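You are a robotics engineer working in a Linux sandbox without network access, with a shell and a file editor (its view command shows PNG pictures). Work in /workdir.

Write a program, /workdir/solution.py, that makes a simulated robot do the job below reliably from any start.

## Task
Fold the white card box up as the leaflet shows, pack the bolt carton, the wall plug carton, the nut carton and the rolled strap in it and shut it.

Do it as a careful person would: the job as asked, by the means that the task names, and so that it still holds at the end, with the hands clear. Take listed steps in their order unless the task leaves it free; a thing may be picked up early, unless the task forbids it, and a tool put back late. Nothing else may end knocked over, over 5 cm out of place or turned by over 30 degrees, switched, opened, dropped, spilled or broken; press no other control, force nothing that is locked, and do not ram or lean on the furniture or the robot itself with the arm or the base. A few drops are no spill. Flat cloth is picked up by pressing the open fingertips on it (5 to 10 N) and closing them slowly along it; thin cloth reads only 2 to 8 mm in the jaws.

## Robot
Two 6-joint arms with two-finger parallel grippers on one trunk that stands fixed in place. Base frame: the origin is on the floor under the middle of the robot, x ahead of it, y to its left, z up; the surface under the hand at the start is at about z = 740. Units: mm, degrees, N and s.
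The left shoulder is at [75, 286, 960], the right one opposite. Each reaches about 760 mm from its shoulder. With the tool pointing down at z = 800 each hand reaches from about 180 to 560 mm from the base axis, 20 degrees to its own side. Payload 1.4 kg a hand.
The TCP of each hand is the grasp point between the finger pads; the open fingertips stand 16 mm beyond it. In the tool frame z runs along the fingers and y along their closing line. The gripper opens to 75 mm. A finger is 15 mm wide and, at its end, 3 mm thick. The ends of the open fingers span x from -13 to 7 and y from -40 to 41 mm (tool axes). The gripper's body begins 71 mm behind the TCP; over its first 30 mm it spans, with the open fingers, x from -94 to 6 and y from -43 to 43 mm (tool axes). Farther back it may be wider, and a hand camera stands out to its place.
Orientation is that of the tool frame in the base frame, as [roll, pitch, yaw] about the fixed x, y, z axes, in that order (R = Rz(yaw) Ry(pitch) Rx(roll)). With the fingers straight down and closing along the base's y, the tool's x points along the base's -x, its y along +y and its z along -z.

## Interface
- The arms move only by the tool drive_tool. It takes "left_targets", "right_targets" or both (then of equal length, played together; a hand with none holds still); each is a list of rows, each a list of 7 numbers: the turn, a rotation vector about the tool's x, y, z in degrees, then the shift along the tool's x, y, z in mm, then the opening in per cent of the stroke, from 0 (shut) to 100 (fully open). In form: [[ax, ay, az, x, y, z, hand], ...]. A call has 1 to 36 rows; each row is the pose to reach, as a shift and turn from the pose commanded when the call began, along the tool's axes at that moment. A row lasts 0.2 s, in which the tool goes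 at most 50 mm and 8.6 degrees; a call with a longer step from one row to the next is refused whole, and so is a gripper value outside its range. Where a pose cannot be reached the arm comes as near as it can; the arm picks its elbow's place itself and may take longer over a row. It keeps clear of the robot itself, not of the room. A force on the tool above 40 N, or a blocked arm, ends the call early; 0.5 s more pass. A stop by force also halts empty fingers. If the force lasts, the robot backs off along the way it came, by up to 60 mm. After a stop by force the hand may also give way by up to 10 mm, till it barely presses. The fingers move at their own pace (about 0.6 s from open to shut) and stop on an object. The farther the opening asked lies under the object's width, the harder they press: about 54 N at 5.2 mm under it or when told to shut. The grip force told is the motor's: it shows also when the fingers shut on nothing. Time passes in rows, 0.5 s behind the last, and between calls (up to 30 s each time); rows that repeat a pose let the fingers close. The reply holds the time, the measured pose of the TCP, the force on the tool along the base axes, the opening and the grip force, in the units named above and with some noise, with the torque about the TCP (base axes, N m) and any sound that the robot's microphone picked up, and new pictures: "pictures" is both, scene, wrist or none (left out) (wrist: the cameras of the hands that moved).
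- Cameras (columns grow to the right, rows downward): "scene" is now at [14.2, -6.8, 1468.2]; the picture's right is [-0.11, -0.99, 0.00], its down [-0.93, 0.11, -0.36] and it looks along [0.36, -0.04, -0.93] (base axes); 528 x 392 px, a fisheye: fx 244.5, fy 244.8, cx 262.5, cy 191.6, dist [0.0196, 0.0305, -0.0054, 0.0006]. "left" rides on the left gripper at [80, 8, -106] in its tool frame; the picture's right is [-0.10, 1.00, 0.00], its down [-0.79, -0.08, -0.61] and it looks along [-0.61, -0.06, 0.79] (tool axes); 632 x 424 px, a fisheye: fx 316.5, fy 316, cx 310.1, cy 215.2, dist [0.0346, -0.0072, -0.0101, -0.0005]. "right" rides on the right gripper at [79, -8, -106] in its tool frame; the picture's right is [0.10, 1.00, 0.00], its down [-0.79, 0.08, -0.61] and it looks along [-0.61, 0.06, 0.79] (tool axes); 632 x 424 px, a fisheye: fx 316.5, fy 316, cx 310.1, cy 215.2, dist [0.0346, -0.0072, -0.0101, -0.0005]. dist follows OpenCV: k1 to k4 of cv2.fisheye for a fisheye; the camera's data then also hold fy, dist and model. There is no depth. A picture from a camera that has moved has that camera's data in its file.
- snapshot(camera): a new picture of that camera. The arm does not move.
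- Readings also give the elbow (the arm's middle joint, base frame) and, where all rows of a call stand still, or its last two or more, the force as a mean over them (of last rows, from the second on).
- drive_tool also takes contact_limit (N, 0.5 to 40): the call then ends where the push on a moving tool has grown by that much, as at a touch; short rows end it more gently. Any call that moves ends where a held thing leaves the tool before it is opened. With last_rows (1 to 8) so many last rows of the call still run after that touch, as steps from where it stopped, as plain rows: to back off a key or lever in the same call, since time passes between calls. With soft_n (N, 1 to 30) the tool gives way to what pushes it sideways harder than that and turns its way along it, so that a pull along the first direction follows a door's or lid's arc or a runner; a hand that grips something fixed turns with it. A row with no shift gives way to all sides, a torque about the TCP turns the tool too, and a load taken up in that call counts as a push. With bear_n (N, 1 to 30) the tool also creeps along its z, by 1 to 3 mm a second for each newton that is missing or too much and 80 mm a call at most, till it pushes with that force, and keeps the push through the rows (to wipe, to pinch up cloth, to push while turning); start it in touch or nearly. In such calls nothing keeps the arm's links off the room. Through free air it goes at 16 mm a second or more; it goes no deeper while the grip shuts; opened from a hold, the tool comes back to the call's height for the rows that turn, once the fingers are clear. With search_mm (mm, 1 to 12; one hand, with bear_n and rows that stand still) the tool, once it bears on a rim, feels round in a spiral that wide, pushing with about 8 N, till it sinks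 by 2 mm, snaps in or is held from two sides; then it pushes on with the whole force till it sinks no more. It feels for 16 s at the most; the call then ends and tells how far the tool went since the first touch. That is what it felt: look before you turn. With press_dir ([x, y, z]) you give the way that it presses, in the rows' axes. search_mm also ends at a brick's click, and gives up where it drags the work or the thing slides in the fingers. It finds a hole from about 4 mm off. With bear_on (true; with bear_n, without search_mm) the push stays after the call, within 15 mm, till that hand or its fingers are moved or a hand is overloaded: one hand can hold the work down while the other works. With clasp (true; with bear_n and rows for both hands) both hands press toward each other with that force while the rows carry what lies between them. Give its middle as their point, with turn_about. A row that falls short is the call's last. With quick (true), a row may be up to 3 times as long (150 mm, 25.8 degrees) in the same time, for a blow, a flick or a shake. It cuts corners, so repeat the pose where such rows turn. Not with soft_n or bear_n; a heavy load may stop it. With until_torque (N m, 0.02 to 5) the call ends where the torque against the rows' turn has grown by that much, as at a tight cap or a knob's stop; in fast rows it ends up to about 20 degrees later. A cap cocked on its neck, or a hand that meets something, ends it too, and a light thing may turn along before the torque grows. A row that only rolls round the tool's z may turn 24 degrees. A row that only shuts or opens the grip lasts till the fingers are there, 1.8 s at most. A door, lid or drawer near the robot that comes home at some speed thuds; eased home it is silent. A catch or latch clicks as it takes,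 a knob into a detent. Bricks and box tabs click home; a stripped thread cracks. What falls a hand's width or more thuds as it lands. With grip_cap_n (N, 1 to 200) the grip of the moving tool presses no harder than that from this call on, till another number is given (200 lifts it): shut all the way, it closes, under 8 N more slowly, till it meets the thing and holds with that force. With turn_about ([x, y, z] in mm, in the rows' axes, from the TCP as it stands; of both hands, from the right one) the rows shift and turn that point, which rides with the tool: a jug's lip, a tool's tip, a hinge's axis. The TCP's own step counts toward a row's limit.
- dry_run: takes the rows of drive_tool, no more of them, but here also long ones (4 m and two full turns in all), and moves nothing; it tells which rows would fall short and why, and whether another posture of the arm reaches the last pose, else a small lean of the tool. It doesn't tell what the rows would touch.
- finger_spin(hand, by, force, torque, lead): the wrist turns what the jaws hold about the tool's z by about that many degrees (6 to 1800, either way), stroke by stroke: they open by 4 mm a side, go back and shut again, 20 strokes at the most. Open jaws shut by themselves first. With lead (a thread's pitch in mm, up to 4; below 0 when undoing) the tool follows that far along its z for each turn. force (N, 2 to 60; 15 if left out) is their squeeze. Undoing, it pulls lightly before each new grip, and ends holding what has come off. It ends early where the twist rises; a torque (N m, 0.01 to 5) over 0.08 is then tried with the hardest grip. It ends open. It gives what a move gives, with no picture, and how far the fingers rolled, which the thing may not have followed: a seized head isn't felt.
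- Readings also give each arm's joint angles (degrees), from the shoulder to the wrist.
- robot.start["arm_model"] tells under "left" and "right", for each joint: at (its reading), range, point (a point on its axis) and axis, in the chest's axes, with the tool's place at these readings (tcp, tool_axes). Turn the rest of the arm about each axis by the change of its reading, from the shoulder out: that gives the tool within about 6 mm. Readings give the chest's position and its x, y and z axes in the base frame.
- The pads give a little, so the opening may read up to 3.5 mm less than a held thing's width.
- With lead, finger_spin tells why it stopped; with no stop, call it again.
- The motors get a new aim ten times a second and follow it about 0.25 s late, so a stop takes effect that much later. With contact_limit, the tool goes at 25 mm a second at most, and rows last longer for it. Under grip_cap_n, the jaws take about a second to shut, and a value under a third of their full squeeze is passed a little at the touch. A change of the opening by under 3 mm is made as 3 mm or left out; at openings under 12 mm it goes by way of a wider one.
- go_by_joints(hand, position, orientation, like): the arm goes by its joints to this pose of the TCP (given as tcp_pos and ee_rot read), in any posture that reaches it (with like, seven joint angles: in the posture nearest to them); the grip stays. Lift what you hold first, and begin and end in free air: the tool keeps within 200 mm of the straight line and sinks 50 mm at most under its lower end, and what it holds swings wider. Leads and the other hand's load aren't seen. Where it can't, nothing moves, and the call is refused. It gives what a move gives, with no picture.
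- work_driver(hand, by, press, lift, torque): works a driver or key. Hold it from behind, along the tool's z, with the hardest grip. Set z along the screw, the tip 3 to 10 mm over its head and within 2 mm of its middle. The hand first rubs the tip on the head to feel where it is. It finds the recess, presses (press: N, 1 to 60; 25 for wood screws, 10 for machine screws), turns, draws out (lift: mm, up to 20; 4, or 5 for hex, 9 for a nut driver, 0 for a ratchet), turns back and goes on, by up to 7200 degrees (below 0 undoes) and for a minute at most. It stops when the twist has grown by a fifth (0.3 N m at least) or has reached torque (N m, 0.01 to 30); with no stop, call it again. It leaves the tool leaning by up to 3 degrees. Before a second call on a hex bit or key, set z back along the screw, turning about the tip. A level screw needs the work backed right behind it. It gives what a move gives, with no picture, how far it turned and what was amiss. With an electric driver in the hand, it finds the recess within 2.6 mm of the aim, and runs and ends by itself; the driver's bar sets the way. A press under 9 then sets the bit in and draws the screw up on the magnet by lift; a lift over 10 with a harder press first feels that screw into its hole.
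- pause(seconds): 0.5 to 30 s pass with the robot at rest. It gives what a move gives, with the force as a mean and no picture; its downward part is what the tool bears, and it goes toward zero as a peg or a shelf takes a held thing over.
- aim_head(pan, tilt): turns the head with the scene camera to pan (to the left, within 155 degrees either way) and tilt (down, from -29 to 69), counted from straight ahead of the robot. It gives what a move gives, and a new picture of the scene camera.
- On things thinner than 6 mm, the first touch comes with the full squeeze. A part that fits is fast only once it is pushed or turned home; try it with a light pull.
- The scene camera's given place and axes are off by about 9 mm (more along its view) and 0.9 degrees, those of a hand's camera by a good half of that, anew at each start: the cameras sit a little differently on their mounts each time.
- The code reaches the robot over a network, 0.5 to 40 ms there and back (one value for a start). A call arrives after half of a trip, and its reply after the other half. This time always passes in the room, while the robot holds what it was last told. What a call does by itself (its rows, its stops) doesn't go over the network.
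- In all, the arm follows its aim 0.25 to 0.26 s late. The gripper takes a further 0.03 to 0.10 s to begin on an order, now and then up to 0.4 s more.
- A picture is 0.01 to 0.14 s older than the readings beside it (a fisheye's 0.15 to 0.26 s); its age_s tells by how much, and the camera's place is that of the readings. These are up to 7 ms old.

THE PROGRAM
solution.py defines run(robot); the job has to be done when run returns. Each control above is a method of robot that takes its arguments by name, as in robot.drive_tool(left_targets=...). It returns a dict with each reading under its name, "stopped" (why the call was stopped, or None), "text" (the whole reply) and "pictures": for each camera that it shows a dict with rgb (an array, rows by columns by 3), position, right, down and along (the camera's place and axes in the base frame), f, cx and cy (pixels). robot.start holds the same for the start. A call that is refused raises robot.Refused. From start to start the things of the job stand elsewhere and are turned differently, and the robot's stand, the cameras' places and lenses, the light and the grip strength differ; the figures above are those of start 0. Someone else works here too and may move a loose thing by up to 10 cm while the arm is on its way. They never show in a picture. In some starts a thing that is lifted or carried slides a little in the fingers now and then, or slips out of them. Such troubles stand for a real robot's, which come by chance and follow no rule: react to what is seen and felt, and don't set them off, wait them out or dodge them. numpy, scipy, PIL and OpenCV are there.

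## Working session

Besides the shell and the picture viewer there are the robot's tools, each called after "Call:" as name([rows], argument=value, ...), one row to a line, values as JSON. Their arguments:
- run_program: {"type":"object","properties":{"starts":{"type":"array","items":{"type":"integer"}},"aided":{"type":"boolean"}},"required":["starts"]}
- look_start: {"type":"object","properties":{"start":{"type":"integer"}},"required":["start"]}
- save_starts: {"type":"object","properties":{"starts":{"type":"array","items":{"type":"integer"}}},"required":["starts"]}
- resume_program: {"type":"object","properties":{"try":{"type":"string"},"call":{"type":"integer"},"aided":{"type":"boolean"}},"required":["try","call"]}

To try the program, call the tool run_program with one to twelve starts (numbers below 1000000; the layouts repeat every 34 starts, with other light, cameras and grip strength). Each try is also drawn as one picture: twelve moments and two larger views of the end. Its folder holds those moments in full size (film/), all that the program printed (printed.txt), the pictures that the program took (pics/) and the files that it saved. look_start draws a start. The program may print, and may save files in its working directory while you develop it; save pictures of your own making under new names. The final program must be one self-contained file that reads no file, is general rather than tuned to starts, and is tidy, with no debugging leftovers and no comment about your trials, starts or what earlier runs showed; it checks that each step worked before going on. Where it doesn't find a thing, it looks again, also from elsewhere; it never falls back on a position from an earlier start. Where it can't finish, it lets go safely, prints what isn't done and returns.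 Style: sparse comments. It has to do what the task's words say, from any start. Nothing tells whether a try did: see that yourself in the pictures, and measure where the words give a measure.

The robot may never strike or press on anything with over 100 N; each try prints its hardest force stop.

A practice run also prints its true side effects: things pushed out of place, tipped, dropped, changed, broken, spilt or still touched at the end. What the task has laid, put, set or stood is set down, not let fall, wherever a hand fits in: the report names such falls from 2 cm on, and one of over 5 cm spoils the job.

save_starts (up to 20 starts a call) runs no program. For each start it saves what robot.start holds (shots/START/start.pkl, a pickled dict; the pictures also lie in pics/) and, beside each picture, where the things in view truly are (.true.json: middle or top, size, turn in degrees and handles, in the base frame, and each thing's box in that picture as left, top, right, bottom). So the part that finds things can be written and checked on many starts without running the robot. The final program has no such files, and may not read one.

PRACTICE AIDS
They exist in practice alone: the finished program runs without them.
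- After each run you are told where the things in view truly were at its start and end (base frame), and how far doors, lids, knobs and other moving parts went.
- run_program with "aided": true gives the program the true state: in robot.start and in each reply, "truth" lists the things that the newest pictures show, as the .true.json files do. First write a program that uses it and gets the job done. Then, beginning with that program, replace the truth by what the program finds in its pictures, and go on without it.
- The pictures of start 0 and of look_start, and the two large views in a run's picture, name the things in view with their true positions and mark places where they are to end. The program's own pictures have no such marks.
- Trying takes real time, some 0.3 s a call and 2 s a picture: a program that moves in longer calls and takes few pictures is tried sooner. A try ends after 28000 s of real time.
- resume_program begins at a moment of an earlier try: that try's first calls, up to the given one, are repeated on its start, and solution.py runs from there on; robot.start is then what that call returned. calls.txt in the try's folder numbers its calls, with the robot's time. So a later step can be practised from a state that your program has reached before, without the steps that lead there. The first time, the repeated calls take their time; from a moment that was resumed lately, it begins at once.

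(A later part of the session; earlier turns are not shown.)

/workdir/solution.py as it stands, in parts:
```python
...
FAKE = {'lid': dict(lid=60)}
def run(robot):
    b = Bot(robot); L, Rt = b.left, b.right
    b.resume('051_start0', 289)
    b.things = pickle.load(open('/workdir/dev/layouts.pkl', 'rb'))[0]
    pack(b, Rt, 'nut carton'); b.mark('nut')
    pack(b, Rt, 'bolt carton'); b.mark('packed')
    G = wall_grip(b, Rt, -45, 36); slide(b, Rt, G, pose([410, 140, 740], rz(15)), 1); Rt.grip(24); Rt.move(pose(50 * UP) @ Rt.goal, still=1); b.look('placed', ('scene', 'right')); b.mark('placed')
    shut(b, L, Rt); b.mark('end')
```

```bash
cd /workdir; for r in 025 036 041 042 043 044 045; do echo "#### $r"; python3 - <<E
s=open('runs/${r}_start0/solution.py').read(); print(s[s.rindex('def run('):])
E
done; cut -c1-150 runs/044_start0/printed.txt | tail -30;  cut -c1-150 runs/045_start0/printed.txt | tail -20
```

```text
#### 025
def run(robot):
    b = Bot(robot); L, Rt = b.left, b.right
    b.B = pose([452.4, 74.2, 740], rz(-4)); B1 = pose([395, 245, 740], rz(0))
    for k in range(3):
        drag(b, L, [0, 0], aim(0, 0, 180 - 45 * k), B1)
        L.move(pose(50 * UP) @ L.goal, still=1); b.look('drag', ('left',))
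        if np.linalg.norm(b.B[:3, 3] - B1[:3, 3]) < 8: break
    travel(b, L, b.at([-130, 30, 90], aim(0, 0, 90)), 75)
    hold(b, Rt, [-5, -57], aim(54, 77, 170)); b.look('held', ('left',)); b.mark('held')
    side(b, L, -1)
    travel(b, L, b.at([130, 40, 110], aim(0, 0, 90)), 75)
    b.mark('near')
    side(b, L, 1)
    travel(b, L, b.at([100, 90, 110], aim(0, 0, 120)), 36); b.mark('sides')
    release(Rt); hold(b, Rt, [20, -172], aim(45, 75, 165)); b.look('held', ('left',))
    for s, t in ((1, 1), (1, -1), (-1, 1), (-1, -1)):
        print('ear', s, t); ear(b, L, s, t)
    b.look('', ('scene',)); b.mark('ears')

#### 036
def run(robot):
    b = Bot(robot); L, Rt = b.left, b.right
    b.resume('025_start0', 18)
    side(b, L, -1)
    travel(b, L, b.at([130, 40, 110], aim(0, 0, 90)), 75)
    b.mark('near')
    side(b, L, 1)
    travel(b, L, b.at([100, 90, 110], aim(0, 0, 120)), 36); b.mark('sides')
    release(Rt); hold(b, Rt, [10, -174], aim(48, 75, 165)); b.look('held', ('left',))
    for s, t in ((1, 1), (1, -1), (-1, 1), (-1, -1)):
        ear(b, L, s, t, 152, 4)
    b.mark('ears')
    release(Rt); travel(b, Rt, b.at([-20, -200, 60], aim(16, 90, 180)), 75)
    hold(b, L, [-15, 22], aim(22, -90, 180), 0, 20); b.look('held', ('right',)); b.mark('held')
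    front_lift(b, Rt); b.mark('lifted')
    front_crease(b, Rt); b.mark('creased')
    roll(b, Rt); b.mark('curled')
    Rt.grip(4); print(b.now['right_opening']); b.look('', ('right', 'left'))
    Rt.grip(30); Rt.move(Rt.goal @ pose([0, 0, -70]), still=1); b.look('', ('right', 'left'))
    b.mark('rolled')

#### 041
def run(robot):
    b = Bot(robot); L, Rt = b.left, b.right
    b.resume('036_start0', 103)
    plan = sweep(b, Rt, -15, lambda t: outer(0, t - 8, 8, 51), lambda t: t, np.linspace(28, 104, 12), 12)
    play(Rt, [(plan[0][0], 0, np.zeros(3))], still=1); b.look('under', ('right',))
    release(L); R = aim(35, -90, 180)
    L.move([b.at([-22, -40, 35], R), b.at([-22, -105, 28], R)])
    L.move([b.at([-22, -107, 3], R)] * 3, force=np.outer([0.1, 0.5, 1], -UP * 18), step=6); b.say(L); b.look('pinned', ('right',))
    play(Rt, plan, still=1)
    b.call('pause', seconds=3); b.say(Rt); b.look('bent', ('right',))
    play(Rt, [(T, 0, 0 * F) for T, g, F in plan[:0:-2]]); b.look('set', ('right',)); b.mark('set')
    L.move([L.goal, b.at([-22, -100, 25], R), b.at([-20, -40, 35], R)]); hold(b, L, [-15, 22], aim(22, -90, 180), 0, 20)
    b.look('raised', ('right',)); b.mark('raised')
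    if b.ang['wall'] < 9: return
    roll(b, Rt); b.mark('curled')
    Rt.grip(30); b.look('', ('right', 'left'))
    b.mark('rolled')

#### 042
def run(robot):
    b = Bot(robot); L, Rt = b.left, b.right
    b.resume('041_start0', 120)
    roll(b, Rt); b.mark('curled')
    Rt.grip(30); b.look('', ('right', 'left'))
    b.mark('rolled')

#### 043
def run(robot):
    b = Bot(robot); L, Rt = b.left, b.right
    b.resume('042_start0', 138)
    G = Rt.goal
    for dz in (3, 6, 9, 13, 17, 5):
        Rt.move(pose(dz * UP) @ G, still=2); b.say(Rt, b.now['right_grasp_force']); b.look('', ('right',))
    Rt.grip(30); b.look('', ('right', 'left'))
    b.mark('rolled')

#### 044
def run(robot):
    b = Bot(robot); L, Rt = b.left, b.right
    b.resume('043_start0', 153)
    Rt.move(pose([0, 0, -8]) @ Rt.goal, still=2)
    for g in (7, 4, 8, 12, 30):
        Rt.grip(g); b.say(Rt, b.now['right_grasp_force']); b.look('', ('right',)); print([b.ang[k] for k in ('wall', 'top', 'inner')])
    b.look('', ('left',))
    b.mark('rolled')

#### 045
def run(robot):
    b = Bot(robot); L, Rt = b.left, b.right
    b.resume('044_start0', 165)
    Rt.move([Rt.goal @ pose([0, 0, -70]), b.at([-40, -400, 130], aim(10, 90, 180))])
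    release(L); R = aim(0, 0, 90)
    travel(b, L, b.at([0, -73, 75], R), 75); b.look('', ('left',))
    for f in (2, 8, 14, 22):
        L.move([b.at([0, -73, 57], R)] * 2, force=-UP * f, step=8, still=3); b.say(L); b.look('', ('left',)); print([b.ang[k] for k in ('wall', 'top', 'inner')])
    release(L); b.call('pause', seconds=3); b.look('', ('left',)); print([b.ang[k] for k in ('wall', 'top', 'inner')])
    b.mark('rolled')

  [155] r 28.0 at [ -9.5 -73.3  13.5] want [ -8.  -70.9  17.9] F [-1.9 -4.3  0.2] op 8.8 gap 57
   TEXT taken
  [156] look  398 246 741 -1 0 top=71
[89.9, 71.0, 109.1]
  [157] r 28.3 at [ -9.5 -73.3  13.5] want [ -8.  -70.9  17.9] F [-1.5 -3.   0.9] op 8.8 gap 57
   TEXT taken
  [158] look  398 246 741 -1 0 
[89.9, 71.0, 109.1]
  [159] r 28.5 at [ -9.7 -73.2  14. ] want [ -8.  -70.9  17.9] F [-1.3  0.7  1. ] op 8.8 gap 57
   TEXT taken
  [160] look  398 246 741 -1 0 
[89.9, 71.1, 109.1]
  [161] r 0.1 at [ -9.9 -73.   14.1] want [ -8.  -70.9  17.9] F [ 0.1 -0.4  0.3] op 11.8 gap 57
   TEXT taken
  [162] look  398 246 741 -1 0 inner=105 top=74
[89.7, 74.0, 105.0]
  [163] r 0.1 at [-10.2 -73.2  13.7] want [ -8.  -70.9  17.9] F [ 1.  -0.2  0.2] op 29.8 gap 57
   TEXT taken
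  [164] look  398 246 741 -1 0 
[89.7, 75.0, 104.0]
   TEXT taken
  [165] look  398 246 741 -1 0 
== rolled: call 165
  [169] look  398 246 741 -1 0 
   TEXT heard: click, click
  [170] l  at [ -3.8 -71.8  56.2] want [  0. -73.  57.] F [-1.5 -0.4  5.1] op 74.8 gap 188
  [171] look  398 246 741 -1 0 top=80 inner=99
[89.6, 80.4, 98.7]
  [172] l  at [ -3.4 -71.   56.3] want [  0. -73.  57.] F [-4.1 -1.  12.2] op 74.8 gap 187
  [173] look  398 246 741 -1 0 
[89.8, 80.5, 98.7]
  [174] l  at [ -3.4 -69.6  55.9] want [  0. -73.  57.] F [-3.1 -1.9 19. ] op 74.6 gap 187
  [175] look  398 246 741 -1 0 top=86 inner=94
[90.5, 85.5, 93.7]
  [176] l  at [ -3.9 -68.6  54.8] want [  0. -73.  57.] F [-3.6 -2.5 26.2] op 74.4 gap 187
  [177] look  398 246 741 -1 0 top=89 inner=90
[90.5, 89.1, 90.1]
  [180] look  399 247 741 -1 0 
[89.5, 89.1, 90.2]
== rolled: call 180
```

```bash
cd /workdir && ls && wc -l dev/*.py && cat dev/mk.sh && cat dev/base.py dev/model.py
```

```text
dev
geo.py
mont.py
pics
runs
shots
solution.py
start0
tab.py
   145 dev/arm.py
   134 dev/base.py
    55 dev/devbot.py
    53 dev/devlib.py
    32 dev/exp0.py
    45 dev/exp1.py
    28 dev/exp10.py
    15 dev/exp11.py
    19 dev/exp12.py
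    11 dev/exp13.py
    24 dev/exp14.py
    15 dev/exp15.py
    21 dev/exp16.py
    24 dev/exp17.py
    12 dev/exp18.py
    18 dev/exp19.py
    22 dev/exp2.py
    10 dev/exp20.py
    14 dev/exp21.py
    16 dev/exp22.py
     9 dev/exp23.py
    36 dev/exp3.py
    14 dev/exp4.py
    18 dev/exp5.py
    21 dev/exp6.py
    26 dev/exp7.py
    27 dev/exp8.py
    27 dev/exp9.py
    47 dev/fake.py
    27 dev/hsearch.py
    11 dev/lg.py
    51 dev/lib1.py
   174 dev/lib2.py
    54 dev/lib3.py
    67 dev/lib4.py
    76 dev/lib5.py
   103 dev/model.py
    18 dev/plan.py
    18 dev/show.py
   251 dev/sight.py
    32 dev/t_arm.py
    15 dev/t_cal.py
    34 dev/t_cal2.py
    17 dev/t_cal3.py
    66 dev/t_fit0.py
    15 dev/t_fr.py
    27 dev/t_fr2.py
    20 dev/t_grip.py
    11 dev/t_h1.py
    29 dev/t_k.py
    37 dev/t_kin.py
    20 dev/t_lay.py
    13 dev/t_p1.py
     7 dev/t_p2.py
    30 dev/t_pk.py
    20 dev/t_r1.py
    17 dev/t_reach.py
    19 dev/t_rect.py
    21 dev/t_sh.py
    10 dev/t_v1.py
    17 dev/t_v2.py
    29 dev/t_w.py
    24 dev/t_w2.py
    40 dev/t_w3.py
    12 dev/t_w4.py
    15 dev/t_w5.py
    18 dev/t_w6.py
     8 dev/t_w7.py
    35 dev/vt.py
  2446 total
#!/bin/sh
cd /workdir; cat dev/base.py dev/model.py dev/arm.py dev/devbot.py "$@" > solution.py
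import re
import numpy as np
import cv2
from scipy.ndimage import map_coordinates
from scipy.spatial.distance import cdist
from scipy.spatial.transform import Rotation as Rot

HANDS = ('left', 'right')
DOWN = np.diag([-1.0, 1.0, -1.0])


def unit(v):
    v = np.asarray(v, float)
    return v / np.linalg.norm(v)


def rot(v):
    """Rotation matrix of a rotation vector in degrees."""
    return cv2.Rodrigues(np.radians(np.asarray(v, float)))[0]


def rotvec(R):
    return Rot.from_matrix(R[:3, :3]).as_rotvec(degrees=True)


def rx(a):
    return rot([a, 0, 0])


def ry(a):
    return rot([0, a, 0])


def rz(a):
    return rot([0, 0, a])


def pose(p=(0, 0, 0), R=np.eye(3)):
    T = np.eye(4)
    T[:3, :3], T[:3, 3] = R, p
    return T


def inv(T):
    return pose(-T[:3, :3].T @ T[:3, 3], T[:3, :3].T)


def apply(T, p):
    return np.asarray(p, float) @ T[:3, :3].T + T[:3, 3]


def turn(point, axis, angle):
    R = rot(np.asarray(axis, float) * angle)
    return pose(point - R @ point, R)


def blend(A, B, t):
    return pose(A[:3, 3] + t * (B[:3, 3] - A[:3, 3]), A[:3, :3] @ rot(t * rotvec(A[:3, :3].T @ B[:3, :3])))


def read_pose(r, h):
    return pose(r[h + '_tcp_pos'], Rot.from_euler('xyz', r[h + '_ee_rot'], degrees=True).as_matrix())


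class Chain:
    """Kinematics of one arm in the base frame."""

    def __init__(self, start, h):
        m = start['arm_model'][h]
        k = [i for i, r in enumerate(m['range']) if r[1] > r[0]]
        self.k = k
        chest = np.round(np.array(start['chest position']) / 10) * 10
        self.at = np.array(m['at'])[k]
        self.lo, self.hi = np.array(m['range'])[k].T
        self.point = np.array(m['point'])[k] + chest
        self.axis = np.array([unit(a) for a in np.array(m['axis'])[k]])
        self.tool = pose(m['tcp'] + chest, Rot.from_matrix(np.array(m['tool_axes']).T).as_matrix())

    def fk(self, q):
        T, pts, axes = np.eye(4), [], []
        for p, a, d in zip(self.point, self.axis, q - self.at):
            pts.append(apply(T, p))
            axes.append(T[:3, :3] @ a)
            T = T @ turn(p, a, d)
        return T @ self.tool, np.array(pts), np.array(axes)

    def ik(self, goal, q, steps=40):
        q = np.array(q, float)
        for _ in range(steps):
            T, pts, axes = self.fk(q)
            e = np.r_[goal[:3, 3] - T[:3, 3], 3 * rotvec(goal[:3, :3] @ T[:3, :3].T)]
            if np.abs(e).max() < 0.05:
                break
            J = np.vstack([np.radians(np.cross(axes, T[:3, 3] - pts)).T, 3 * axes.T])
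            dq = np.linalg.solve(J.T @ J + 0.01 * np.eye(6), J.T @ e)
            q = np.clip(q + dq * min(1, 25 / np.abs(dq).max()), self.lo, self.hi)
        return q, np.linalg.norm(e)


class Camera:
    """Fisheye camera; T is its pose in whatever frame the points are given in."""

    def __init__(self, pic):
        self.rgb = pic.get('rgb')
        self.f = np.array([pic['f'], pic.get('fy', pic['f'])])
        self.c = np.array([pic['cx'], pic['cy']])
        self.k = np.array(pic.get('dist', [0, 0, 0, 0]), float)
        R = np.array([pic['right'], pic['down'], pic['along']], float).T
        self.T = pose(pic['position'], Rot.from_matrix(R).as_matrix())

    def warp(self, t):
        t2 = t * t
        return t * (1 + t2 * (self.k[0] + t2 * (self.k[1] + t2 * (self.k[2] + t2 * self.k[3]))))

    def pixel(self, q):
        r = np.hypot(q[..., 0], q[..., 1]) + 1e-9
        t = np.minimum(np.arctan2(r, q[..., 2]), 1.5)
        return q[..., :2] * (self.warp(t) / r)[..., None] * self.f + self.c

    def project(self, p, T=None):
        return self.pixel(apply(inv(self.T if T is None else T), p))

    def ray(self, uv):
        d = (np.asarray(uv, float) - self.c) / self.f
        td = np.linalg.norm(d, axis=-1) + 1e-9
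        t = td.copy()
        for _ in range(8):
            t = t * td / self.warp(t)
        return np.concatenate([d * (np.sin(t) / td)[..., None], np.cos(t)[..., None]], -1)

    def on_plane(self, uv, z, T=None):
        T = self.T if T is None else T
        d = self.ray(uv) @ T[:3, :3].T
        return T[:3, 3] + d * ((z - T[2, 3]) / d[..., 2])[..., None]


# The blank, in its own frame: origin under the middle of the floor, x across, y toward the lid.
CARD = 3.0


def mirrored(half):
    return half + [(-x, y) for x, y in half[::-1]]


def make_panels():
    """name: (parent, point on the crease, crease axis, outline)"""
    p = {'floor': (None, (0, 0), (1, 0), mirrored([(101.5, -76.5), (101.5, 76.5)])),
         'wall': ('floor', (0, -76.6), (-1, 0), mirrored([(98, -129.6), (98, -76.6)])),
         'top': ('wall', (0, -129.6), (-1, 0), mirrored([(98, -136.3), (98, -129.6)])),
         'inner': ('top', (0, -136.3), (-1, 0), mirrored([(40, -187.5), (41, -190), (73, -190), (74, -187.5),
                                                          (96, -187.5), (98, -136.3)])),
         'back': ('floor', (0, 76.6), (1, 0), mirrored([(98, 76.6), (98, 129.9)])),
         'lid': ('back', (0, 129.9), (1, 0), mirrored([(97, 129.9), (97, 273)])),
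         'flap': ('lid', (0, 273), (1, 0), mirrored([(93, 273), (81, 318)]))}
    for s, end in ((-1, 'near'), (1, 'far')):
        def shape(points, t=1):
            points = [(s * x, t * y) for x, y in points]
            return points[::s * t]
        p[end + ' side'] = ('floor', (s * 101.5, 0), (0, -s),
                            shape([(101.5, -74), (154.5, -74), (154.5, 74), (101.5, 74)]))
        for t, which in ((-1, 'front'), (1, 'back')):
            p[f'{end} {which} ear'] = (end + ' side', (0, t * 73.2), (t, 0),
                                       shape([(104, 73.2), (153, 73.2), (153, 113), (143, 132), (104, 132)], t))
        p[end + ' wing'] = ('lid', (s * 97, 0), (0, -s),
                            shape([(97, 135), (110, 139), (122, 150), (133, 166), (142, 186), (142, 249), (97, 266)]))
    return {k: (parent, np.r_[at, CARD / 2], np.r_[axis, 0.0], np.array(outline, float))
            for k, (parent, at, axis, outline) in p.items()}


PANELS = make_panels()


def unfold(frame, angles):
    """Pose of each panel: it takes points of the flat blank to where they now are."""
    poses = {}
    for name, (parent, at, axis, _) in PANELS.items():
        poses[name] = frame if parent is None else poses[parent] @ turn(at, axis, angles.get(name, 0))
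    return poses


def outline_distance(outline, p):
    """Distance of plane points from a polygon, negative inside."""
    a, d = outline, np.roll(outline, -1, 0) - outline
    w = p[:, None] - a
    t = np.clip((w * d).sum(2) / (d * d).sum(1), 0, 1)
    gap = np.linalg.norm(w - t[..., None] * d, axis=2).min(1)
    spans = (w[..., 1] >= 0) != (w[..., 1] >= d[:, 1])
    beyond = (w[..., 0] * d[:, 1] - w[..., 1] * d[:, 0]) * d[:, 1] < 0
    return np.where((spans & beyond).sum(1) % 2, -gap, gap)


def beads(capsules):
    """Rows of x, y, z, radius along capsules."""
    return np.vstack([np.c_[np.linspace(a, b, n), np.linspace(*np.broadcast_to(r, 2), n)]
                      for a, b, r in capsules for n in [int(np.linalg.norm(np.subtract(b, a)) / np.min(r) / 0.8) + 2]])


def hand_beads(opening):
    parts = [((x, -32, z), (x, 32, z), 12) for x in (-84, -64, -44, -24, -5) for z in (-82, -93)]
    parts += [((-44, 0, -110), (-44, 0, -150), 31), ((-10, 0, -112), (75, 0, -122), 11), ((88, -6, -118), (88, 6, -118), 20)]
    for s in (-1, 1):
        for z, back in ((14, -5), (8, -10), (1, -15), (-7, -20), (-16, -25), (-26, -32), (-37, -42), (-48, -55), (-60, -80)):
            r = 1.5 + 0.125 * (16 - z)
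            y = s * (opening / 2 + r)
            parts.append(((7 - r, y, z), (back + r, y, z), r))
    return beads(parts)


def arm_beads(chain, q, opening):
    """Spheres that fill the arm and the hand, in the base frame."""
    T, p, axis = chain.fk(q)
    along = rot(13.7 * axis[2]) @ unit(p[3] - p[2])
    knee = p[3] - 195 * along
    arm = beads([(p[0], p[1], 45), (p[1], p[2], 34), (p[2], knee, 46), (knee, p[3], 28), (p[2], p[3], 28),
                 (p[3] - 6 * axis[3], p[3] + 6 * axis[3], 35), (p[3], p[4], 30), (p[4] - 45 * axis[4], p[4] + 35 * axis[4], 35)])
    hand = hand_beads(opening)
    return np.vstack([arm, np.c_[apply(T, hand[:, :3]), hand[:, 3]]])


def bead_gap(a, b):
    return (cdist(a[:, :3], b[:, :3]) - a[:, 3:] - b[:, 3]).min()


def plate_gap(balls):
    """Clearance from the plate that carries the arms."""
    b = balls[balls[:, 3] < 40]
    return (np.hypot(np.maximum(b[:, 0] - 160, 0), np.maximum(b[:, 2] - 860, 0)) - b[:, 3]).min()


def card_gaps(balls, poses):
    """Least clearance between the spheres and each panel."""
    gaps = {}
    for name, T in poses.items():
        p = apply(inv(T), balls[:, :3])
        side = np.maximum(outline_distance(PANELS[name][3], p[:, :2]), 0)
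        gaps[name] = (np.hypot(side, np.maximum(np.abs(p[:, 2] - CARD / 2) - CARD / 2, 0)) - balls[:, 3]).min()
    return gaps
```

```bash
cd /workdir && cat dev/arm.py dev/devbot.py dev/fake.py
```

```text
class Failed(Exception):
    pass


UP = np.array([0.0, 0.0, 1.0])
TIP = np.array([0.0, 0.0, 16.0])
STROKE = 75.0
SOFT = np.array([0.19, 0.19, 0.19, 2.3, 3.0, 5.7])  # give of the motors, degrees per N m
FLEX = np.array([0.1, 0.08, 0.05, 0.6, 0.6, 0.8])  # give beyond the motors, which no reading shows
DRAG = np.array([0.1, 0.38, 0.33, 0.5, 0.5, 0.4])  # lag from friction, degrees
PLAY = np.array([0.11, 0.08, 0.03, 0.1, 0.1, 0.12])


def aim(lean, heading, camera):
    """Tool axes: leaning from straight down toward heading, with the camera's side toward the azimuth `camera`."""
    return rot(rz(heading) @ [0, -lean, 0]) @ rz(camera - 180) @ DOWN


def place(p, R, point=TIP):
    """Tool pose that puts its `point` at p."""
    return pose(np.asarray(p, float) - R @ point, R)


class Arm:
    """One arm. Poses given to it are true ones; `zero` holds the errors of its joint readings."""

    def __init__(self, bot, h):
        self.bot, self.h = bot, h
        self.chain = Chain(bot.now, h)
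        self.zero = np.zeros(6)
        self.opening = min(STROKE, bot.now[h + '_opening'])
        self.point = TIP
        self.resync()

    def resync(self):
        self.cmd, self.push, self.drag = read_pose(self.bot.now, self.h), np.zeros(3), np.zeros(6)
        self.aimed = self.joints
        self.goal = self.tool

    @property
    def readings(self):
        return np.array(self.bot.now[self.h + '_joint angles'])[self.chain.k]

    def sag(self, q, push, point):
        """How far the joints lie from their readings, and the torque that the push takes."""
        T, pts, axes = self.chain.fk(q)
        weight = np.cross(axes, apply(T, [-20, 0, -110]) - pts)[:, 2] * -0.008
        torque = np.cross(axes, apply(T, point) - pts) @ push / 1000
        return self.zero + FLEX * (weight - torque) - PLAY * self.drag / DRAG, torque

    @property
    def joints(self):
        return self.readings + self.sag(self.readings, self.push, self.point)[0]

    @property
    def tool(self):
        return self.chain.fk(self.joints)[0] @ inv(self.chain.fk(self.readings)[0]) @ read_pose(self.bot.now, self.h)

    @property
    def force(self):
        return np.array(self.bot.now[self.h + '_wrist_force'])

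    def solve(self, T):
        """Joint angles for a pose, or None."""
        x, y = T[:2, 3] - self.chain.point[0, :2]
        swing = np.degrees(np.arctan2(y, x)) * np.sign(self.chain.axis[0, 2])
        for roll in (0, 80, -80):
            q, miss = self.chain.ik(T, [swing, 40, 90, 40, 90, roll], 60)
            if miss < 0.5:
                return q

    def rows(self, path, openings, forces, point, step):
        """Commands that lead through the poses, allowing for the joints' give and friction."""
        rows, q = [], self.aimed
        was = self.goal, self.opening, self.push
        worst, other = np.full(5, 999.), self.bot.other(self).beads()
        for now in zip(path, openings, forces):
            D = inv(was[0]) @ now[0]
            n = int(max(np.linalg.norm(D[:3, 3]) / step, np.linalg.norm(rotvec(D)) / 7)) + 1
            for t in np.arange(1, n + 1) / n:
                T, gap, F = blend(was[0], now[0], t), was[1] + t * (now[1] - was[1]), was[2] + t * (now[2] - was[2])
                before, (q, miss) = q, self.chain.ik(T, q)
                if miss > 2:
                    raise Failed(f'the {self.h} arm cannot reach {T[:3, 3].round()} {q}')
                balls = arm_beads(self.chain, q, gap)
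                worst = np.minimum(worst, [q[2], bead_gap(balls, other), min((q - self.chain.lo).min(), (self.chain.hi - q).min()), plate_gap(balls), min(card_gaps(balls[balls[:, 3] > 10.5], unfold(self.bot.B, self.bot.ang)).values())])
                self.drag = np.clip(self.drag + 4 * (q - before), -DRAG, DRAG)
                sag, torque = self.sag(q, F, point)
                rows.append((self.chain.fk(np.clip(q - sag + SOFT * torque + self.drag, self.chain.lo, self.chain.hi))[0], gap))
            was = now
        self.aimed = q
        if (worst < [33, 20, 2, 6, -99]).any(): print('   LOW elbow, gap, limit, plate, card', self.h, worst, q)
        return rows

    def move(self, path, opening=None, force=(0, 0, 0), point=TIP, step=35, still=0, **options):
        """Drives through the poses, leaning on the joints so as to push with `force` at `point` there."""
        path = path if isinstance(path, list) else [path]
        if np.ndim(opening) == 0 and opening is not None:
            self.opening = opening
        openings = np.broadcast_to(self.opening if opening is None else opening, len(path))
        forces = np.broadcast_to(np.asarray(force, float), (len(path), 3))
        rows = self.rows(path, openings, forces, point, step)
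        rows += rows[-1:] * still
        self.goal, self.push, self.point = path[-1], forces[-1], point
        return self.send(rows, **options)

    def send(self, rows, carrying=False, **options):
        """Plays commanded poses. A stop lets both arms go slack, so the other one is set to work again."""
        while rows:
            part, last = [], self.cmd
            for G, gap in rows:
                D = inv(last) @ G
                n = int(max(np.linalg.norm(D[:3, 3]) / 48, np.linalg.norm(rotvec(D)) / 8.3)) + 1
                part += [(blend(last, G, (i + 1) / n), gap) for i in range(n)]
                last = G
            part, rows = part[:36], part[36:]
            targets = [[*rotvec(E), *E[:3, 3], float(np.clip(100 * gap / STROKE, 0, 100))]
                       for G, gap in part for E in [inv(self.cmd) @ G]]
            reply = self.bot.call('drive_tool', **{self.h + '_targets': targets}, **options)
            self.cmd, self.opening = part[-1]
            if reply['stopped']:
                print('   STOP', self.h, reply['stopped'][:70])
                other = self.bot.other(self)
                held = other.cmd
                self.cmd, other.cmd = read_pose(reply, self.h), read_pose(reply, other.h)
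                if other.push.any():
                    other.send([(held, other.opening)] * 2)
                row = re.search(r'row (\d+)', reply['stopped'])
                if carrying or 'held thing' not in reply['stopped'] or not row:
                    self.resync()
                    return False
                rows = part[int(row[1]) - 1:] + rows
        return True

    def grip(self, opening, still=3, **options):
        return self.move(self.goal, opening, self.push, self.point, still=still, **options)

    def error(self):
        T = self.tool
        return np.r_[apply(self.goal, self.point) - apply(T, self.point), rotvec(self.goal @ inv(T))]

    def beads(self):
        return arm_beads(self.chain, self.joints, self.opening)


import pickle, os, copy
np.set_printoptions(suppress=True, linewidth=190, precision=1)
DQ = {'left': np.array([-0.06, -0.1, 0.12, 0.46, 0.74, -0.88]), 'right': np.array([0.3, -0.02, -0.09, -0.62, 1.02, -1.68])}
SHORT = {'left side': 'near side', 'right side': 'far side', 'left front ear': 'near front ear', 'right front ear': 'far front ear', 'left back ear': 'near back ear', 'right back ear': 'far back ear', 'front wall': 'wall', 'wall top': 'top', 'inner wall': 'inner', 'back wall': 'back', 'lid': 'lid', 'lid flap': 'flap', 'left lid wing': 'near wing', 'right lid wing': 'far wing'}
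class Bot:
    def __init__(s, robot, start=0):
        s.robot = robot; s.n = 0; s.log = []
        s.now = dict(robot.start)
        s0 = pickle.load(open(f'/workdir/shots/{start}/start.pkl', 'rb'))
        s.now['arm_model'] = s0['arm_model']; s.now['chest position'] = s0['chest position']
        s.left, s.right = Arm(s, 'left'), Arm(s, 'right')
        s.ang = {}; s.B = np.eye(4); s.things = {}
        for a in (s.left, s.right): a.zero = DQ[a.h]; a.resync()
    def resume(s, run, n):
        st = pickle.load(open(f'/workdir/runs/{run}/state.pkl', 'rb'))
        s.n = n; s.B, s.ang = st[n]['B'], st[n]['ang']; s.now.update(st[n]['now'])
        for a in (s.left, s.right): a.__dict__.update(st[n][a.h])
        s.states = {k: v for k, v in st.items() if k <= n}
    states = {}
    def keep(s):
        s.states[s.n] = dict(B=s.B, ang=dict(s.ang), now={k: v for k, v in s.now.items() if k not in ('pictures', 'truth')}, **{a.h: copy.deepcopy({k: v for k, v in a.__dict__.items() if k not in ('bot', 'chain')}) for a in (s.left, s.right)})
    def mark(s, name):
        s.keep(); print(f'== {name}: call {s.n}')
        pickle.dump(s.states, open('state.pkl', 'wb')); pickle.dump(s.log, open('log.pkl', 'wb'))
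    def call(s, name, **k):
        r = getattr(s.robot, name)(**k); s.n += 1
        if name != 'snapshot':
            s.now = {k: v for k, v in s.now.items() if 'mean' not in k}
        if r.get('stops so far') != s.now.get('stops so far') and r.get('stops so far') and not r.get('stopped'): r['stopped'] = 'late'
        s.now.update(r)
        for l in r['text'].split('\n'):
            if 'out of reach' in l: s.mark('short'); raise Failed(l)
            if l and not l.startswith(('left', 'right', 'chest', 'head', 'clock', 'stopped', 'picture', 'scene', 'taken', 'stops')): print('   TEXT', l[:100])
        s.log.append(dict(n=s.n, name=name, args=k, now=dict(s.now, pictures=r.get('pictures') or {}), cmd={a.h: a.cmd for a in (s.left, s.right)}, aimed={a.h: a.aimed for a in (s.left, s.right)}, drag={a.h: a.drag for a in (s.left, s.right)}, push={a.h: a.push for a in (s.left, s.right)}))
        return r
    def look(s, say='', cams=('scene',)):
        new = {}; th = {}; old = s.__dict__.setdefault('shown', dict(s.ang))
        for c in cams:
            for t in s.call('snapshot', camera=c).get('truth', []):
                th[t['name']] = t
                if 'now' in t: new[SHORT.get(t['name'][15:], t['name'])] = t['now']
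        s.ang.update(new); s.things.update(th); b = th.get('white card box')
        if b:
            yaw = b['yaw']
            ax = [t['axis'] for n, t in th.items() if n[15:] in ('front wall', 'back wall', 'lid', 'inner wall')]
            s.B = pose([*b['centre'][:2], 740], rz(yaw)) if b['tilt'] < 4 else pose(b['centre'], rz(yaw) @ rx(b['tilt'])) @ pose([0, 0, -1.5])
        ch = {k: v for k, v in new.items() if abs(v - old.get(k, 0)) > 1.5}
        print(f'  [{s.n}] look', say, b and ' '.join(f'{x:.0f}' for x in (*b['centre'], b['yaw'], b['tilt'])), ' '.join(f'{k if " " not in k else "".join(w[0] for w in k.split())}={v:.0f}' for k, v in ch.items())); old.update(ch)
    def say(s, a, what=''):
        point = a.point; T = inv(s.B) @ a.tool
        print(f'  [{s.n}]', a.h[0], what, 'at', apply(T, point), 'want', apply(inv(s.B) @ a.goal, point), 'F', a.force, 'op', s.now[a.h + '_opening'], 'gap', round(bead_gap(s.left.beads(), s.right.beads())))
    def at(s, p, R, point=TIP): return s.B @ place(p, R, point)
    def other(s, a): return s.right if a is s.left else s.left
"""Kinematic stand-in for the robot, to check reach offline."""
import sys,pickle,os,numpy as np
sys.path.insert(0,'/workdir')
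import solution as S
from scipy.spatial.transform import Rotation as Rot
class Fake:
    class Refused(Exception): pass
    def __init__(s,n=0):
        s.start=pickle.load(open(f'/workdir/shots/{n}/start.pkl','rb')); s.r=dict(s.start); s.r['text']=''; s.r['pictures']={}; s.r['stopped']=None
        s.ch={h:S.Chain(s.start,h) for h in S.HANDS}; s.q={h:s.ch[h].at for h in S.HANDS}; s.cmd={h:S.read_pose(s.r,h) for h in S.HANDS}
        s.r['truth']=[dict(name='white card box',centre=[400,245,741],yaw=0,tilt=0)]
    def drive_tool(s,**k):
        for h in S.HANDS:
            rows=k.get(h+'_targets')
            if not rows: continue
            assert len(rows)<=36,len(rows)
            A=s.cmd[h]
            for w in rows:
                T=A@S.pose(w[3:6],S.rot(w[:3])); s.q[h],e=s.ch[h].ik(T,s.q[h])
            s.cmd[h]=T; s.r=dict(s.r)
            s.r[h+'_tcp_pos']=T[:3,3]; s.r[h+'_ee_rot']=Rot.from_matrix(T[:3,:3]).as_euler('xyz',degrees=True); s.r[h+'_joint angles']=np.insert(s.q[h],2,0)
        return s.r
    def __getattr__(s,n): return lambda **k:s.r
if __name__=='__main__':
    os.makedirs('/tmp/fk',exist_ok=True); os.chdir('/tmp/fk')
    F=Fake(); old=S.Bot.resume
    def res(b,run,n):
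        old(b,run,n)
        for a in (b.left,b.right): F.cmd[a.h]=a.cmd; F.q[a.h]=a.readings
        F.r.update(b.now); F.r['pictures']={}
        F.r['truth']=[dict(name='white card box',centre=[*b.B[:2,3],741],yaw=np.degrees(np.arctan2(b.B[1,0],b.B[0,0])),tilt=0)]
    S.Bot.resume=res
    if hasattr(S,'pull'):
        op=S.pull
        def pull(b,a,n,to):
            op(b,a,n,to); b.things[n]['centre'][:2]=list(to)
        S.pull=pull
    oldlook=S.Bot.look
    def look(b,say='',cams=()):
        import inspect
        f=inspect.stack()[1]; l=f.frame.f_locals
        if f.function in ('side_lift','side_over'): b.ang['near side' if l['s']<0 else 'far side']=24 if f.function=='side_lift' else 86
        if f.function=='ear': b.ang[l['name']]=88
        b.ang.update(getattr(S,'FAKE',{}).get(say,{}))
    S.Bot.look=look
    if len(sys.argv)<2: S.Bot.say=lambda *a,**k:None
    S.run(F)
```

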